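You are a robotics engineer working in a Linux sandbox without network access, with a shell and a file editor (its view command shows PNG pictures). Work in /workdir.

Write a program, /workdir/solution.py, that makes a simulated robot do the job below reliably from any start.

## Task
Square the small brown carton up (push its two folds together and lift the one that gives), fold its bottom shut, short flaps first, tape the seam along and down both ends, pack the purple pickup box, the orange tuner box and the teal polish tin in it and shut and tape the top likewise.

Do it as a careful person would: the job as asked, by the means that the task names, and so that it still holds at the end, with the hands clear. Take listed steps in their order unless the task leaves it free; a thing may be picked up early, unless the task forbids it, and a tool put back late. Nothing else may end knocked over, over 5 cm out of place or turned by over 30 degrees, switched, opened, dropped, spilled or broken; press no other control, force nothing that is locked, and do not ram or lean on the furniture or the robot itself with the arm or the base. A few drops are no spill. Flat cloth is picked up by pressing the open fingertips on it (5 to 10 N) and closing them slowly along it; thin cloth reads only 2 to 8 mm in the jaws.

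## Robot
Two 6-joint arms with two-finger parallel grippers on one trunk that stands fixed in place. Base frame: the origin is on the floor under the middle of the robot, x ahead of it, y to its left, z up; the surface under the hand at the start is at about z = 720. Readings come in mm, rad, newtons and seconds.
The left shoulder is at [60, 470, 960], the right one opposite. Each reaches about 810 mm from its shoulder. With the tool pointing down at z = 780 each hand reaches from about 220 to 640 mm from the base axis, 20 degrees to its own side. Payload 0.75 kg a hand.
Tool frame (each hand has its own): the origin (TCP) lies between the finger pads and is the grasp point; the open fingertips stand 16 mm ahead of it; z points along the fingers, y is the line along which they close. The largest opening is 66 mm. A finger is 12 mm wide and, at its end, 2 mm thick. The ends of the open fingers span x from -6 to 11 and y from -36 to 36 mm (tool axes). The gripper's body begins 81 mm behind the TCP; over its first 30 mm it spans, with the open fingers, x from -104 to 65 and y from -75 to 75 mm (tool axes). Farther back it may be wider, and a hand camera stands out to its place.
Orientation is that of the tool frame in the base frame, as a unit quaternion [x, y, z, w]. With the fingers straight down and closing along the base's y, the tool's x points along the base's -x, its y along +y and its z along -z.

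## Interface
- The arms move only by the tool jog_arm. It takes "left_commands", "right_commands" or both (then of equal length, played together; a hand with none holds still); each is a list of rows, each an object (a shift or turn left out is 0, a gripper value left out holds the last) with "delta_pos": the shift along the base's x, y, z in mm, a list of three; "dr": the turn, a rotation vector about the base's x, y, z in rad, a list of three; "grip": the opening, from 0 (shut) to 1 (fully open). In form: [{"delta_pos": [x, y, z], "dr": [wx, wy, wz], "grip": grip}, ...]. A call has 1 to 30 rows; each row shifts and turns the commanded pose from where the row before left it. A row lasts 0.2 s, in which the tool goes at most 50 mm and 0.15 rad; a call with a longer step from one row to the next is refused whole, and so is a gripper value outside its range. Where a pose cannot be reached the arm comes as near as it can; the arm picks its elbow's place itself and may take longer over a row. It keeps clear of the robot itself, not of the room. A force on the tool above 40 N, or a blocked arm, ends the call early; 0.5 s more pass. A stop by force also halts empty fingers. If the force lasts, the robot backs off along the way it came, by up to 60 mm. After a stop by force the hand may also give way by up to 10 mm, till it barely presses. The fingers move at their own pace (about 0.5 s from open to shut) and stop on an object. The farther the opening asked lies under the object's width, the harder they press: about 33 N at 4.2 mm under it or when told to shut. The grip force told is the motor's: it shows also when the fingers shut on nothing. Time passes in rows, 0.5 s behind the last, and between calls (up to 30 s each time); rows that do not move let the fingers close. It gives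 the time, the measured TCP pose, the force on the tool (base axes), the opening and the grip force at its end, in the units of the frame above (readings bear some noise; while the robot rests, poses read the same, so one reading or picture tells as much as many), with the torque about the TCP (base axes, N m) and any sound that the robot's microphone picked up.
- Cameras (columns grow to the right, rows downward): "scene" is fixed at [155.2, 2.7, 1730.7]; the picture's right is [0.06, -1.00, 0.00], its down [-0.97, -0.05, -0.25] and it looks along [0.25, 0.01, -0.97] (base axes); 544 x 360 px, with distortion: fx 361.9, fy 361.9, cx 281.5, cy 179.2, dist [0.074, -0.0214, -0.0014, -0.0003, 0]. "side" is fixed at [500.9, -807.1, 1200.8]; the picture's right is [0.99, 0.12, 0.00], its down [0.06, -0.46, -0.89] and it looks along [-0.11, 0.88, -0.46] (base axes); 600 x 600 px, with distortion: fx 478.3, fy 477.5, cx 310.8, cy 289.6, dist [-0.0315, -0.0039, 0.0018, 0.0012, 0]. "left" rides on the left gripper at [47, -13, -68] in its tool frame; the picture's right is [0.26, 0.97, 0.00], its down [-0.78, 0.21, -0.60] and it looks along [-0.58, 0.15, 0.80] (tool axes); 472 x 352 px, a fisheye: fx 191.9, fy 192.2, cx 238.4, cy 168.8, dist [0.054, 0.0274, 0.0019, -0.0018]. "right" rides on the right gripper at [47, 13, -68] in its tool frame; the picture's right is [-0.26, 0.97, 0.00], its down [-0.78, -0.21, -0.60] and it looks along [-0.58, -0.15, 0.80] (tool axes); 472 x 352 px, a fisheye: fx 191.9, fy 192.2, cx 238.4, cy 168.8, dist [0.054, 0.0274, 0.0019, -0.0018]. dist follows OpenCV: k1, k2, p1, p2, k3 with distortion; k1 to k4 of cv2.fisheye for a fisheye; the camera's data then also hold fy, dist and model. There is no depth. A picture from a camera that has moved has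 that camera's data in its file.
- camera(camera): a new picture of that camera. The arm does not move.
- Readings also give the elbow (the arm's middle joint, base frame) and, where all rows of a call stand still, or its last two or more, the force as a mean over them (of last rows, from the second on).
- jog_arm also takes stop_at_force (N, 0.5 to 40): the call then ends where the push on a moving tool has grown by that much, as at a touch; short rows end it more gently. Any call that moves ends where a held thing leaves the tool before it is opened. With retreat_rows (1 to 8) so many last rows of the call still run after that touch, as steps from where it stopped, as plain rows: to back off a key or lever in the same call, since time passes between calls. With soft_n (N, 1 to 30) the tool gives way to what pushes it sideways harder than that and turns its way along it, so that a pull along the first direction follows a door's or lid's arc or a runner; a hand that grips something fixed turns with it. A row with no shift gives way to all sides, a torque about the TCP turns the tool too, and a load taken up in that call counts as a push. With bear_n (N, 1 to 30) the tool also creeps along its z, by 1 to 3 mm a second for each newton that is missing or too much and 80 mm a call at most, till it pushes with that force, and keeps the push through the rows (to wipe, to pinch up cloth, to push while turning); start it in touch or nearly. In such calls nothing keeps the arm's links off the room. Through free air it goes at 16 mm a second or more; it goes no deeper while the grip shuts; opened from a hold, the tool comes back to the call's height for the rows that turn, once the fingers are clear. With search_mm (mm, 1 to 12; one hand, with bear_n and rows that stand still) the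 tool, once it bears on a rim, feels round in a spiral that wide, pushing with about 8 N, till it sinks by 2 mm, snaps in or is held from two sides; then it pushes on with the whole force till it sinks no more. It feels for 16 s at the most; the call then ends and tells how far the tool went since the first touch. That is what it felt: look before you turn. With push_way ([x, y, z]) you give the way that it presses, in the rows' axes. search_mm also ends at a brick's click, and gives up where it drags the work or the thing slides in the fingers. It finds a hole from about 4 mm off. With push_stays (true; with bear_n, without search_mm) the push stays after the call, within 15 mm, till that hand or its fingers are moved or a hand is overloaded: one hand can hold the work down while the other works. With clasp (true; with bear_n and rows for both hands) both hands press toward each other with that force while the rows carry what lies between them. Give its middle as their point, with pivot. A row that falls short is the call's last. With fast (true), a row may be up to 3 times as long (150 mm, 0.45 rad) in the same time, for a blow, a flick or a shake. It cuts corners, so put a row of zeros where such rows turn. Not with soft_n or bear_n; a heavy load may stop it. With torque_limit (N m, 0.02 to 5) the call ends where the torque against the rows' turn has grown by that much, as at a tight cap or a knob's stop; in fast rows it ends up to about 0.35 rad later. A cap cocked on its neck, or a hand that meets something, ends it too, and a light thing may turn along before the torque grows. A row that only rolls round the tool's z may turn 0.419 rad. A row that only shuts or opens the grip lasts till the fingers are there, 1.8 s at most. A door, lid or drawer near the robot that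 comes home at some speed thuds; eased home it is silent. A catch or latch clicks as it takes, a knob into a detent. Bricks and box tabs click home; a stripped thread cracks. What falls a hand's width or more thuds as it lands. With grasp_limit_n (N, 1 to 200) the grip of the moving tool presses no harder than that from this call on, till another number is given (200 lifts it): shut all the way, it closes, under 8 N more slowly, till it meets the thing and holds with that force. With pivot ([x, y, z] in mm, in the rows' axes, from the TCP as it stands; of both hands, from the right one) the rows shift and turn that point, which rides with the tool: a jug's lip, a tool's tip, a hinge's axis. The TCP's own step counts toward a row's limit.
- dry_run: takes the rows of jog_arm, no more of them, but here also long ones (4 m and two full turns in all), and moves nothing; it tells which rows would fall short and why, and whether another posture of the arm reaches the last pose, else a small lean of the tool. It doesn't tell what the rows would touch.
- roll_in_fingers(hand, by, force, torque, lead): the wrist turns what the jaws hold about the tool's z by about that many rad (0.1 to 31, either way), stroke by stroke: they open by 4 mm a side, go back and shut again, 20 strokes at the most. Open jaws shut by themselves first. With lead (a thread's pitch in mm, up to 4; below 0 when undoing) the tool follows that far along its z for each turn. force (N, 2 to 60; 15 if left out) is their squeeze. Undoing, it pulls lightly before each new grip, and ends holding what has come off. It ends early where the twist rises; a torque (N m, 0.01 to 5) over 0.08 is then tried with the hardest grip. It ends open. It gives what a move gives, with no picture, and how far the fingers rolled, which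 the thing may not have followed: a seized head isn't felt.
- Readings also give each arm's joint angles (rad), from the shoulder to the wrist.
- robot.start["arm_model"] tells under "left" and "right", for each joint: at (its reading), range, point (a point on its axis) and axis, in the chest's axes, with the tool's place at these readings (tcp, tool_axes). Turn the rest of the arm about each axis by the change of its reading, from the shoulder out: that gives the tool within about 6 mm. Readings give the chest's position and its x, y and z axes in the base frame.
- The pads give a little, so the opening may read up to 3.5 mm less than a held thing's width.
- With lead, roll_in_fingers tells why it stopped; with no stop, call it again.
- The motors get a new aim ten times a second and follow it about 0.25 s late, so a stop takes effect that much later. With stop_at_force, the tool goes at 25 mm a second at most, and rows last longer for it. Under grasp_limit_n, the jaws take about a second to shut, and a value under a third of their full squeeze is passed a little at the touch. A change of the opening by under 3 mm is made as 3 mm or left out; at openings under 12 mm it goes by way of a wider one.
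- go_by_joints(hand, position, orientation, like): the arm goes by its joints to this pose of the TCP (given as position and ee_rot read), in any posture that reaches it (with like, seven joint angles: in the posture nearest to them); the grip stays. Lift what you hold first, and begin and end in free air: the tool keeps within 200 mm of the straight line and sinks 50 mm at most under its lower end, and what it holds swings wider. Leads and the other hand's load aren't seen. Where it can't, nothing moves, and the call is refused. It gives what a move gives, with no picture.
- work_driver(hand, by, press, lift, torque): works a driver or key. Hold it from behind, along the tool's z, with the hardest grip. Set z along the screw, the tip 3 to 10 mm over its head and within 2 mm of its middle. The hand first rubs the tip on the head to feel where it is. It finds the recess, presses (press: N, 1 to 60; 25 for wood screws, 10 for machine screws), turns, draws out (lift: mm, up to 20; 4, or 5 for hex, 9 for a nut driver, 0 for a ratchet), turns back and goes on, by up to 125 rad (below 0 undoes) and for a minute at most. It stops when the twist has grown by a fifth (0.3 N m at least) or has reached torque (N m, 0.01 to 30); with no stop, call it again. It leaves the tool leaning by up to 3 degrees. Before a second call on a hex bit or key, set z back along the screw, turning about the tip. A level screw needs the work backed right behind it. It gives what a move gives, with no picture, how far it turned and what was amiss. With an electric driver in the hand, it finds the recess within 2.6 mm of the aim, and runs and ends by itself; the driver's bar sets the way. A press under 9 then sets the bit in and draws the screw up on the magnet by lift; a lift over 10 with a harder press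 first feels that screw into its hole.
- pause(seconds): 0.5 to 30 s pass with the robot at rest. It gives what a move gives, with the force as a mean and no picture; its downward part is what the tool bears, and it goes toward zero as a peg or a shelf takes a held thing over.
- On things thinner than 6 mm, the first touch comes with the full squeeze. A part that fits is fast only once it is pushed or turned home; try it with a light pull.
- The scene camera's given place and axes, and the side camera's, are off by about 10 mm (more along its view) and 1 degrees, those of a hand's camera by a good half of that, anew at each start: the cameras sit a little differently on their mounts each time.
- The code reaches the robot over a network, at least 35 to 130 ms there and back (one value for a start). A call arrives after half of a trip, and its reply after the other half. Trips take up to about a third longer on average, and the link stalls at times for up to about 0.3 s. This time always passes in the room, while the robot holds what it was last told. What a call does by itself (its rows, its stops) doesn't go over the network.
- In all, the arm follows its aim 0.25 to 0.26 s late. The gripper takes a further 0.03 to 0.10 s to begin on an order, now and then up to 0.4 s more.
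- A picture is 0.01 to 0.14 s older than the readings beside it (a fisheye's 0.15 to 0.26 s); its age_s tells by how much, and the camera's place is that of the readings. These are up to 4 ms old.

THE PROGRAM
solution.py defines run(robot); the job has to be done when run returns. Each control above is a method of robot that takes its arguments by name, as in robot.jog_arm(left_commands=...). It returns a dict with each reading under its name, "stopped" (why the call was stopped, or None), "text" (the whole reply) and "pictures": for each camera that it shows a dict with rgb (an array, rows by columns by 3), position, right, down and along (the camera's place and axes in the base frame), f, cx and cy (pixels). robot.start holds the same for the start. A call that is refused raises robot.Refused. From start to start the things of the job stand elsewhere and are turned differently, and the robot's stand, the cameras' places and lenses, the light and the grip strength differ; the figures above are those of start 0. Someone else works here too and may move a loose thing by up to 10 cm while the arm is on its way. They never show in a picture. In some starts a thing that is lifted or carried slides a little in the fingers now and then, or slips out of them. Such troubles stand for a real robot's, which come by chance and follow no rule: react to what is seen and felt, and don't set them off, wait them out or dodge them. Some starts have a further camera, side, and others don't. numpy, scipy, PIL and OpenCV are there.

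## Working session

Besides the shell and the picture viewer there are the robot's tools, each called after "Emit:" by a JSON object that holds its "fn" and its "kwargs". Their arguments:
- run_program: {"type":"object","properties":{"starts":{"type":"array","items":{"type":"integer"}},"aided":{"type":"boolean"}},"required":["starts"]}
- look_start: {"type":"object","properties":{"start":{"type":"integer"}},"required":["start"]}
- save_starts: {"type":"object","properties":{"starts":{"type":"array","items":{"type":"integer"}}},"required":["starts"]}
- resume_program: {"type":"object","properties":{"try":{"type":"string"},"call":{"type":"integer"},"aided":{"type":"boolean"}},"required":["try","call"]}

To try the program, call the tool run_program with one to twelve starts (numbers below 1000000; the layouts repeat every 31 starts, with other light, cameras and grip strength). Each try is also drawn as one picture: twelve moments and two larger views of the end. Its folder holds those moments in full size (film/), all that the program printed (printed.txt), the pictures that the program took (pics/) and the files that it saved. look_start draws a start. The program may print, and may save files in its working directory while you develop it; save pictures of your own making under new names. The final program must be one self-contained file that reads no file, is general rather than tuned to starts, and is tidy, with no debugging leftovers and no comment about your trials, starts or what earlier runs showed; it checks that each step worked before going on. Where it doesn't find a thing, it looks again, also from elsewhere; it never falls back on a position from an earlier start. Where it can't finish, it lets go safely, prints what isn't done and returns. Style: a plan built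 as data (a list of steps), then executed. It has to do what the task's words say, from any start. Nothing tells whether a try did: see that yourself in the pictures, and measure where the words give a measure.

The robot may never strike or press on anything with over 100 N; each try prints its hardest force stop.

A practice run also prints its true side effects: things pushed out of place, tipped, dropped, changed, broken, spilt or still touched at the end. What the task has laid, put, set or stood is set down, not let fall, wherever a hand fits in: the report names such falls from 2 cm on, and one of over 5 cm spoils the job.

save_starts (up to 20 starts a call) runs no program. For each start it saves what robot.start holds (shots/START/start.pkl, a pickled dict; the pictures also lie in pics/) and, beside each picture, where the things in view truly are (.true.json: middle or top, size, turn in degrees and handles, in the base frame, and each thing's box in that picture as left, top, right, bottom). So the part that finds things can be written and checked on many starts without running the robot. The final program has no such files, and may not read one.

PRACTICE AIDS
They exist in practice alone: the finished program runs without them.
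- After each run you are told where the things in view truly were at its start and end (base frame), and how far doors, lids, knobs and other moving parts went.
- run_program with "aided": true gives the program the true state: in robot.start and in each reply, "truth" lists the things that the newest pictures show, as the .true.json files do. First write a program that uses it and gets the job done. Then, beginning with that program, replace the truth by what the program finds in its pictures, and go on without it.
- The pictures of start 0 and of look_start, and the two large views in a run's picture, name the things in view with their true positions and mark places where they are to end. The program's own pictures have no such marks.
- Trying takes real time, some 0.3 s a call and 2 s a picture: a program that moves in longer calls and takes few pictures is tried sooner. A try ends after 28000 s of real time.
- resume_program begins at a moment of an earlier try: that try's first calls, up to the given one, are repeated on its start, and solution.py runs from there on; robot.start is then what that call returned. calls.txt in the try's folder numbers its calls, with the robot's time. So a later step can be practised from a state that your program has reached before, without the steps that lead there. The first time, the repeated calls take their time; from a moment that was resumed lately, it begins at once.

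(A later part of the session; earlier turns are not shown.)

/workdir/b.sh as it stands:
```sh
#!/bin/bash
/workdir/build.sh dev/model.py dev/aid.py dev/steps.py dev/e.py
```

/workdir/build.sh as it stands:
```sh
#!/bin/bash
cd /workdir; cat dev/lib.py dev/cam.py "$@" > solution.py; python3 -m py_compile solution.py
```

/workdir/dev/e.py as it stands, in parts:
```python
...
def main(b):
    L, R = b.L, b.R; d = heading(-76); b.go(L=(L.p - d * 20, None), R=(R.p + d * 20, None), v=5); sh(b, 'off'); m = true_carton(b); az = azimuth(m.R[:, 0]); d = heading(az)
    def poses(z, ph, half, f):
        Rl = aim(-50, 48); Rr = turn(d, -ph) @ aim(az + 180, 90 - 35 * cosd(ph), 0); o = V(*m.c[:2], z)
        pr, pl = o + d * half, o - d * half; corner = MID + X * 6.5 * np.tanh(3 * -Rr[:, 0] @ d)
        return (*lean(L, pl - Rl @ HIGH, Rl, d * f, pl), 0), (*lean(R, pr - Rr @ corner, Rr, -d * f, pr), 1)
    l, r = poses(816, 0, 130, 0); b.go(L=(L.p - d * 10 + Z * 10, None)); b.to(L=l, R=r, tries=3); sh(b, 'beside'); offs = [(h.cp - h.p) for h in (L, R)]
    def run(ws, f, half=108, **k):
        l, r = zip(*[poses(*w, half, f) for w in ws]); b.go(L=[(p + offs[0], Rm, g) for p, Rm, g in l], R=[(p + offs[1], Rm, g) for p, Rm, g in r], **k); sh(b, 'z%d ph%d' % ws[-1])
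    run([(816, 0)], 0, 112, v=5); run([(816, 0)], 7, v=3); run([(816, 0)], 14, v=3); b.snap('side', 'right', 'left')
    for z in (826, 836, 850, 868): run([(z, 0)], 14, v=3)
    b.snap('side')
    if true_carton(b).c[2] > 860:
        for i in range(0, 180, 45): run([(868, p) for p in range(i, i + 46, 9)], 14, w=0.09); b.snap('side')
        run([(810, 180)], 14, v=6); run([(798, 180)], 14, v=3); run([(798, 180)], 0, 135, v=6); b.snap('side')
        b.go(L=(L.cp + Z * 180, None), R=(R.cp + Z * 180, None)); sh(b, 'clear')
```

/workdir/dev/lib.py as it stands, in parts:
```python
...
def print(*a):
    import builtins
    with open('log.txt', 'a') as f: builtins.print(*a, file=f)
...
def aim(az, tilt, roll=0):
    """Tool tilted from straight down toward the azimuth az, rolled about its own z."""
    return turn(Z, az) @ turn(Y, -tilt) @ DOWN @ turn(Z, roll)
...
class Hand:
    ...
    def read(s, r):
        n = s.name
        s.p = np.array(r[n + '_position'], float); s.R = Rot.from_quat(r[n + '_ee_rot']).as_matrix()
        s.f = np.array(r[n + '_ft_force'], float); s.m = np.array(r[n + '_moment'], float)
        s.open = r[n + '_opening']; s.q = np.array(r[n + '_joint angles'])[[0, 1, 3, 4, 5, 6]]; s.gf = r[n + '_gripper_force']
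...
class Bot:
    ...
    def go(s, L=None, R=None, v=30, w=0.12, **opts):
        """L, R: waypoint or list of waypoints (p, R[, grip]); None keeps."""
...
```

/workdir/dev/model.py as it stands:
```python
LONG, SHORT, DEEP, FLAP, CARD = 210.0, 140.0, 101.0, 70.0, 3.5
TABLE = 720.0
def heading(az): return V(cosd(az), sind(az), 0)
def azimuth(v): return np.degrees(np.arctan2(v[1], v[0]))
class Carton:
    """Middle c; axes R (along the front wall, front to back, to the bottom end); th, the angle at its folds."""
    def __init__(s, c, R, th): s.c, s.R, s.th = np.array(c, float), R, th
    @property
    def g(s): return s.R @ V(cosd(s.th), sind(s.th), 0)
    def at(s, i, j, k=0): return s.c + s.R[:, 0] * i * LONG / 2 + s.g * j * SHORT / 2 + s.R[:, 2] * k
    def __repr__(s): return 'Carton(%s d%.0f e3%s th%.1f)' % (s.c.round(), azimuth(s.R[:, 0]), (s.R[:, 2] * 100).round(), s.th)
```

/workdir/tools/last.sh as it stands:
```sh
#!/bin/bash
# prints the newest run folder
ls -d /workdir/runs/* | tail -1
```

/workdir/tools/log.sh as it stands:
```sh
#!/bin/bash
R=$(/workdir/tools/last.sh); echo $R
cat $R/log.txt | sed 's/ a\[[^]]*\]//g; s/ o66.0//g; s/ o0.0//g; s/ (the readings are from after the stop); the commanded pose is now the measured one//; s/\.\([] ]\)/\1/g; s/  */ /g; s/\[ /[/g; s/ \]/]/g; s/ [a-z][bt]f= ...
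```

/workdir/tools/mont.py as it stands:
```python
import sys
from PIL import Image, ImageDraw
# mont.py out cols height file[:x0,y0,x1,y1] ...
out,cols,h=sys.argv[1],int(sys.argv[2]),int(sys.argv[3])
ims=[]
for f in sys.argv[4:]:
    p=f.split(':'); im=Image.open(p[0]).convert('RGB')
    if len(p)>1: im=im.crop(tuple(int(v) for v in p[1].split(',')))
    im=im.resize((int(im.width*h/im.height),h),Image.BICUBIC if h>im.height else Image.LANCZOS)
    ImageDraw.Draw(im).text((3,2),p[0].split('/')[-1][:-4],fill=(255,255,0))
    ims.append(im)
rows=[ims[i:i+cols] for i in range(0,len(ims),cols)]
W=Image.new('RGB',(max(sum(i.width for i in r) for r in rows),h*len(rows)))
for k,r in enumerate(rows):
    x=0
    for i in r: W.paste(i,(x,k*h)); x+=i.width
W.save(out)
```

Emit:
{"fn": "resume_program", "kwargs": {"try": "045_start8", "call": 256, "aided": true}}

```text
start 8: the program ran to its end; ended at 560 s after 5 calls; force stops 0; side effects: none; picture: runs/046_start8/film.png
truly, at the start (base frame, mm): small brown carton middle [357.0, -88.0, 722.0], turned -96.0 degrees; purple pickup box middle [477.0, 131.0, 749.0], turned -122.0 degrees; small brown carton inside top [313.0, -84.0, 793.0], turned -96.0 degrees; orange tuner box middle [399.0, 186.0, 751.0], turned -129.0 degrees; teal polish tin middle [322.0, 241.0, 754.0], turned -125.0 degrees; order board middle [399.0, 186.0, 724.0], turned -125.0 degrees; small brown carton left wall middle [361.0, -53.0, 728.0], turned to 2.0 degrees (shut 90.0, open 0.0); small brown carton left bottom flap middle [279.0, -45.0, 728.0], turned to 0.0 degrees (shut 90.0, open 0.0); small brown carton front bottom flap middle [271.0, -79.0, 722.0], turned to 0.0 degrees (shut 90.0, open 0.0); small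 brown carton left top flap middle [443.0, -62.0, 728.0], turned to 0.0 degrees (shut 90.0, open 0.0); small brown carton front top flap middle [443.0, -98.0, 722.0], turned to 0.0 degrees (shut 90.0, open 0.0); small brown carton back wall middle [342.0, -227.0, 731.0], turned to 178.0 degrees (shut 90.0, open 0.0); small brown carton back bottom flap middle [256.0, -218.0, 731.0], turned to 0.0 degrees (shut 90.0, open 0.0); small brown carton back top flap middle [428.0, -237.0, 731.0], turned to 0.0 degrees (shut 90.0, open 0.0); small brown carton right wall middle [338.0, -263.0, 724.0], turned to 2.0 degrees (shut 90.0, open 0.0); small brown carton right bottom flap middle [256.0, -254.0, 724.0], turned to -0.0 degrees (shut 90.0, open 0.0)
truly, at the end (base frame, mm): small brown carton middle [322.0, -153.0, 841.0], turned -76.0 degrees; purple pickup box middle [477.0, 131.0, 749.0], turned -122.0 degrees; small brown carton inside top [392.0, -136.0, 886.0], turned -76.0 degrees; orange tuner box middle [399.0, 186.0, 751.0], turned -129.0 degrees; teal polish tin middle [322.0, 241.0, 754.0], turned -125.0 degrees; small brown carton left wall middle [367.0, -32.0, 841.0], turned to 89.6 degrees (shut 90.0, open 0.0); small brown carton right wall middle [417.0, -240.0, 841.0], turned to 89.6 degrees (shut 90.0, open 0.0); small brown carton left top flap middle [367.0, -32.0, 759.0], turned to -0.0 degrees (shut 90.0, open 0.0); small brown carton right top flap middle [417.0, -240.0, 759.0], turned to 0.0 degrees (shut 90.0, open 0.0); small brown carton left bottom flap middle [375.0, -67.0, 888.0], turned to 90.0 degrees (shut 90.0, open 0.0); small brown carton right bottom flap middle [409.0, -205.0, 888.0], turned to 90.0 degrees (shut 90.0, open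 0.0); small brown carton front bottom flap middle [357.0, -144.0, 892.0], turned to 90.2 degrees (shut 90.0, open 0.0); small brown carton back bottom flap middle [427.0, -128.0, 892.0], turned to 90.3 degrees (shut 90.0, open 0.0); small brown carton back wall middle [462.0, -119.0, 841.0], turned to 90.4 degrees (shut 90.0, open 0.0); small brown carton front top flap middle [323.0, -152.0, 755.0], turned to 1.3 degrees (shut 90.0, open 0.0); small brown carton back top flap middle [462.0, -119.0, 755.0], turned to 0.4 degrees (shut 90.0, open 0.0)
truly, parts that move: small brown carton left wall turns from 90 (shut) to 0 (open) degrees: 2 at the start, 2 to 89.6 on the way, 89.6 at the end; small brown carton left bottom flap turns from 90 (shut) to 0 (open) degrees: 0 at the start, 0 to 90 on the way, 90 at the end; small brown carton front bottom flap turns from 90 (shut) to 0 (open) degrees: 0 at the start, 0 to 90.2 on the way, 90.2 at the end; small brown carton left top flap turns from 90 (shut) to 0 (open) degrees: 0 at the start, 0 to 0 on the way, -0 at the end; small brown carton front top flap turns from 90 (shut) to 0 (open) degrees: 0 at the start, 0 to 1.4 on the way, 1.3 at the end; small brown carton back wall turns from 90 (shut) to 0 (open) degrees: 178 at the start, 90.4 to 178 on the way, 90.4 at the end; small brown carton back bottom flap turns from 90 (shut) to 0 (open) degrees: 0 at the start, 0 to 90.3 on the way, 90.3 at the end; small brown carton back top flap turns from 90 (shut) to 0 (open) degrees: 0 at the start, -0.1 to 1.5 on the way, 0.4 at the end
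```

```bash
cd /workdir; tools/log.sh | sed 's/ kb=.*//; s/np.float64//g'; R=$(tools/last.sh); python3 tools/mont.py view/m.png 3 360 $(for f in $R/s*side.png; do echo $f:50,0,550,420; done) $R/s*left.png $R/s*right.png
```

```text
/workdir/runs/046_start8

257 off l p[353 1 855] e[-4 1 -20] f[3 -3 -2] o0 | r p[423 -270 867] e[-1 2 8] f[-2 -0 1] o66 Carton([392 -136 841] d-76 e3[0 -0 100] th89.6)
 ? ik left margin -1.05 jump 0.80 [61 31.7 107.2 232 10.4 -224.1] [351.8 1.4 823.7]
 ! 259 None ['left hand out of reach, approached as far as the arm can: row 6 (row 6: joint 4, 6 at its end (1 is at the shoulder); short by 7.0 mm and 0.105 rad)']
122, in go
 if r['stopped'] and 'as was asked' not in r['stopped'] and s.strict: raise RuntimeError(r['stopped'])
 ^^^^^^^^^^^^^^^^^^^^^^^^^^^^^^^^
RuntimeError: out of reach
Traceback (most recent call last):
  File "/workdir/tools/mont.py", line 7, in <module>
    p=f.split(':'); im=Image.open(p[0]).convert('RGB')
                       ~~~~~~~~~~^^^^^^
FileNotFoundError: [Errno 2] No such file or directory: '/workdir/runs/046_start8/s*left.png'
```

View /workdir/view/m.png

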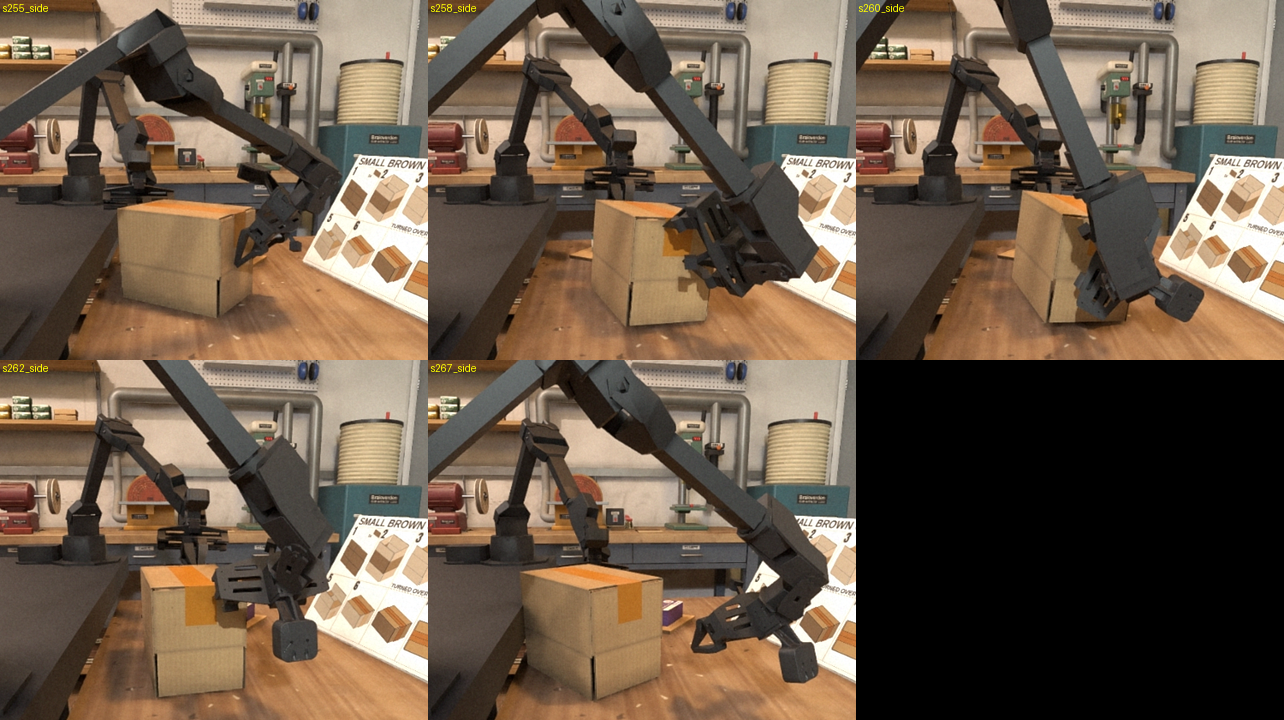

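```bash
cd /workdir; python3 - <<'E'
s=open('dev/e.py').read()
s=s.replace("Rl = aim(-50, 48)","Rl = aim(-85, 48)").replace("b.go(L=(L.p - d * 10 + Z * 10, None)); ","")
open('dev/e.py','w').write(s)
s=open('tools/mont.py').read(); print(s)
E
./b.sh; rm -f view/m.png
```

```text
import sys
from PIL import Image, ImageDraw
# mont.py out cols height file[:x0,y0,x1,y1] ...
out,cols,h=sys.argv[1],int(sys.argv[2]),int(sys.argv[3])
ims=[]
for f in sys.argv[4:]:
    p=f.split(':'); im=Image.open(p[0]).convert('RGB')
    if len(p)>1: im=im.crop(tuple(int(v) for v in p[1].split(',')))
    im=im.resize((int(im.width*h/im.height),h),Image.BICUBIC if h>im.height else Image.LANCZOS)
    ImageDraw.Draw(im).text((3,2),p[0].split('/')[-1][:-4],fill=(255,255,0))
    ims.append(im)
rows=[ims[i:i+cols] for i in range(0,len(ims),cols)]
W=Image.new('RGB',(max(sum(i.width for i in r) for r in rows),h*len(rows)))
for k,r in enumerate(rows):
    x=0
    for i in r: W.paste(i,(x,k*h)); x+=i.width
W.save(out)
```

Emit:
{"fn": "resume_program", "kwargs": {"try": "045_start8", "call": 256, "aided": true}}

```text
start 8: the program ran to its end; ended at 573 s after 15 calls; force stops 0; side effects: order carton right is still touched; order carton left is still touched; picture: runs/047_start8/film.png
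truly, at the start (base frame, mm): small brown carton middle [357.0, -88.0, 722.0], turned -96.0 degrees; purple pickup box middle [477.0, 131.0, 749.0], turned -122.0 degrees; small brown carton inside top [313.0, -84.0, 793.0], turned -96.0 degrees; orange tuner box middle [399.0, 186.0, 751.0], turned -129.0 degrees; teal polish tin middle [322.0, 241.0, 754.0], turned -125.0 degrees; order board middle [399.0, 186.0, 724.0], turned -125.0 degrees; small brown carton left wall middle [361.0, -53.0, 728.0], turned to 2.0 degrees (shut 90.0, open 0.0); small brown carton left bottom flap middle [279.0, -45.0, 728.0], turned to 0.0 degrees (shut 90.0, open 0.0); small brown carton front bottom flap middle [271.0, -79.0, 722.0], turned to 0.0 degrees (shut 90.0, open 0.0); small brown carton left top flap middle [443.0, -62.0, 728.0], turned to 0.0 degrees (shut 90.0, open 0.0); small brown carton front top flap middle [443.0, -98.0, 722.0], turned to 0.0 degrees (shut 90.0, open 0.0); small brown carton back wall middle [342.0, -227.0, 731.0], turned to 178.0 degrees (shut 90.0, open 0.0); small brown carton back bottom flap middle [256.0, -218.0, 731.0], turned to 0.0 degrees (shut 90.0, open 0.0); small brown carton back top flap middle [428.0, -237.0, 731.0], turned to 0.0 degrees (shut 90.0, open 0.0); small brown carton right wall middle [338.0, -263.0, 724.0], turned to 2.0 degrees (shut 90.0, open 0.0); small brown carton right bottom flap middle [256.0, -254.0, 724.0], turned to -0.0 degrees (shut 90.0, open 0.0)
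truly, at the end (base frame, mm): small brown carton middle [323.0, -148.0, 843.0], turned -79.0 degrees; purple pickup box middle [477.0, 131.0, 749.0], turned -122.0 degrees; small brown carton inside top [394.0, -134.0, 887.0], turned -79.0 degrees; orange tuner box middle [399.0, 186.0, 751.0], turned -129.0 degrees; teal polish tin middle [322.0, 241.0, 754.0], turned -125.0 degrees; small brown carton left wall middle [374.0, -30.0, 841.0], turned to 89.6 degrees (shut 90.0, open 0.0); small brown carton right wall middle [414.0, -240.0, 844.0], turned to 89.6 degrees (shut 90.0, open 0.0); small brown carton right bottom flap middle [407.0, -205.0, 891.0], turned to 89.9 degrees (shut 90.0, open 0.0); small brown carton left bottom flap middle [381.0, -65.0, 889.0], turned to 89.9 degrees (shut 90.0, open 0.0); small brown carton left top flap middle [375.0, -32.0, 759.0], turned to -0.0 degrees (shut 90.0, open 0.0); small brown carton right top flap middle [414.0, -242.0, 762.0], turned to 0.0 degrees (shut 90.0, open 0.0); small brown carton back bottom flap middle [430.0, -128.0, 893.0], turned to 90.3 degrees (shut 90.0, open 0.0); small brown carton front bottom flap middle [358.0, -141.0, 893.0], turned to 90.2 degrees (shut 90.0, open 0.0); small brown carton back wall middle [465.0, -123.0, 843.0], turned to 90.4 degrees (shut 90.0, open 0.0); small brown carton front top flap middle [324.0, -149.0, 757.0], turned to 1.2 degrees (shut 90.0, open 0.0); small brown carton back top flap middle [465.0, -124.0, 757.0], turned to 0.4 degrees (shut 90.0, open 0.0)
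truly, parts that move: small brown carton left wall turns from 90 (shut) to 0 (open) degrees: 2 at the start, 2 to 89.6 on the way, 89.6 at the end; small brown carton left bottom flap turns from 90 (shut) to 0 (open) degrees: 0 at the start, 0 to 90 on the way, 89.9 at the end; small brown carton front bottom flap turns from 90 (shut) to 0 (open) degrees: 0 at the start, 0 to 90.2 on the way, 90.2 at the end; small brown carton left top flap turns from 90 (shut) to 0 (open) degrees: 0 at the start, 0 to 0 on the way, -0 at the end; small brown carton front top flap turns from 90 (shut) to 0 (open) degrees: 0 at the start, 0 to 1.4 on the way, 1.2 at the end; small brown carton back wall turns from 90 (shut) to 0 (open) degrees: 178 at the start, 90.4 to 178 on the way, 90.4 at the end; small brown carton back bottom flap turns from 90 (shut) to 0 (open) degrees: 0 at the start, 0 to 90.3 on the way, 90.3 at the end; small brown carton back top flap turns from 90 (shut) to 0 (open) degrees: 0 at the start, 0 to 0.4 on the way, 0.4 at the end
```

```bash
cd /workdir; tools/log.sh | sed 's/ kb=.*//; s/np.float64//g'; R=$(tools/last.sh); python3 tools/mont.py view/m.png 3 360 $(for f in $R/s*side.png; do echo $f:50,0,550,420; done) $(ls $R/s*left.png $R/s*right.png)
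```

```text
/workdir/runs/047_start8

257 off l p[354 1 856] e[-4 1 -20] f[3 -3 -2] o0 | r p[423 -271 867] e[-1 2 8] f[-2 -0 1] o66 Carton([392 -135 841] d-76 e3[0 -0 100] th89.6)
260 beside l p[360 7 820] e[-5 5 -10] f[-2 2 0] o0 | r p[427 -277 822] e[2 2 9] f[1 0 1] o66 Carton([392 -135 841] d-76 e3[0 -0 100] th89.6)
261 z816 ph0 l p[365 -12 826] e[-4 5 -8] f[-2 3 2] o0 | r p[422 -261 819] e[1 0 6] f[2 1 -1] o66 Carton([392 -135 841] d-76 e3[0 -0 100] th89.6)
262 z816 ph0 l p[366 -19 827] e[2 10 -13] f[-4 9 3] o0 | r p[417 -253 819] e[6 -11 4] f[1 -6 -0] o66 Carton([394 -139 841] d-80 e3[0 -0 100] th89.6)
263 z816 ph0 l p[368 -19 828] e[10 18 -18] f[-4 15 2] o0 | r p[418 -254 818] e[15 -26 2] f[2 -13 -1] o66 Carton([394 -139 841] d-80 e3[0 -0 100] th89.6)
267 z826 ph0 l p[368 -18 826] e[9 20 -30] f[-2 11 -1] o0 | r p[417 -253 824] e[14 -25 -2] f[4 -10 -3] o66 Carton([394 -137 841] d-80 e3[0 -0 100] th89.6)
268 z836 ph0 l p[367 -17 830] e[8 20 -35] f[-0 10 -2] o0 | r p[417 -251 833] e[14 -24 -3] f[4 -11 -3] o66 Carton([394 -136 842] d-80 e3[-0 1 100] th89.6)
269 z850 ph0 l p[366 -17 842] e[8 20 -38] f[-1 12 -2] o0 | r p[416 -251 847] e[13 -23 -3] f[3 -10 -2] o66 Carton([394 -135 843] d-79 e3[-0 1 100] th89.6)
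270 z868 ph0 l p[366 -17 859] e[8 20 -38] f[-2 11 -3] o0 | r p[415 -251 864] e[12 -24 -5] f[3 -12 -2] o66 Carton([394 -135 843] d-79 e3[-0 1 100] th89.6)
```

View /workdir/view/m.png

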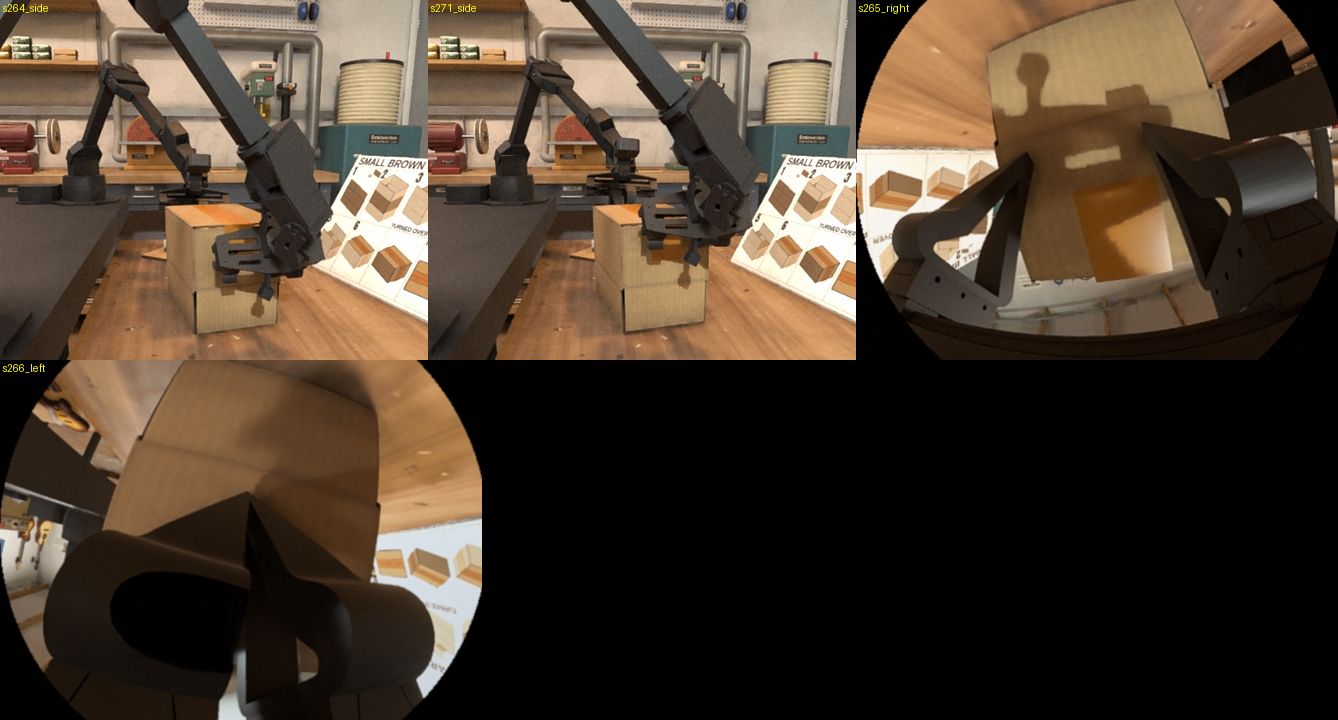

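```bash
cd /workdir; ls; wc -l dev/*.py
```

```text
__pycache__
b.sh
build.sh
dev
pics
runs
shots
solution.py
start0
tools
view
   38 dev/aid.py
   34 dev/cam.py
   17 dev/e.py
  192 dev/lib.py
   11 dev/model.py
  171 dev/steps.py
  463 total
```

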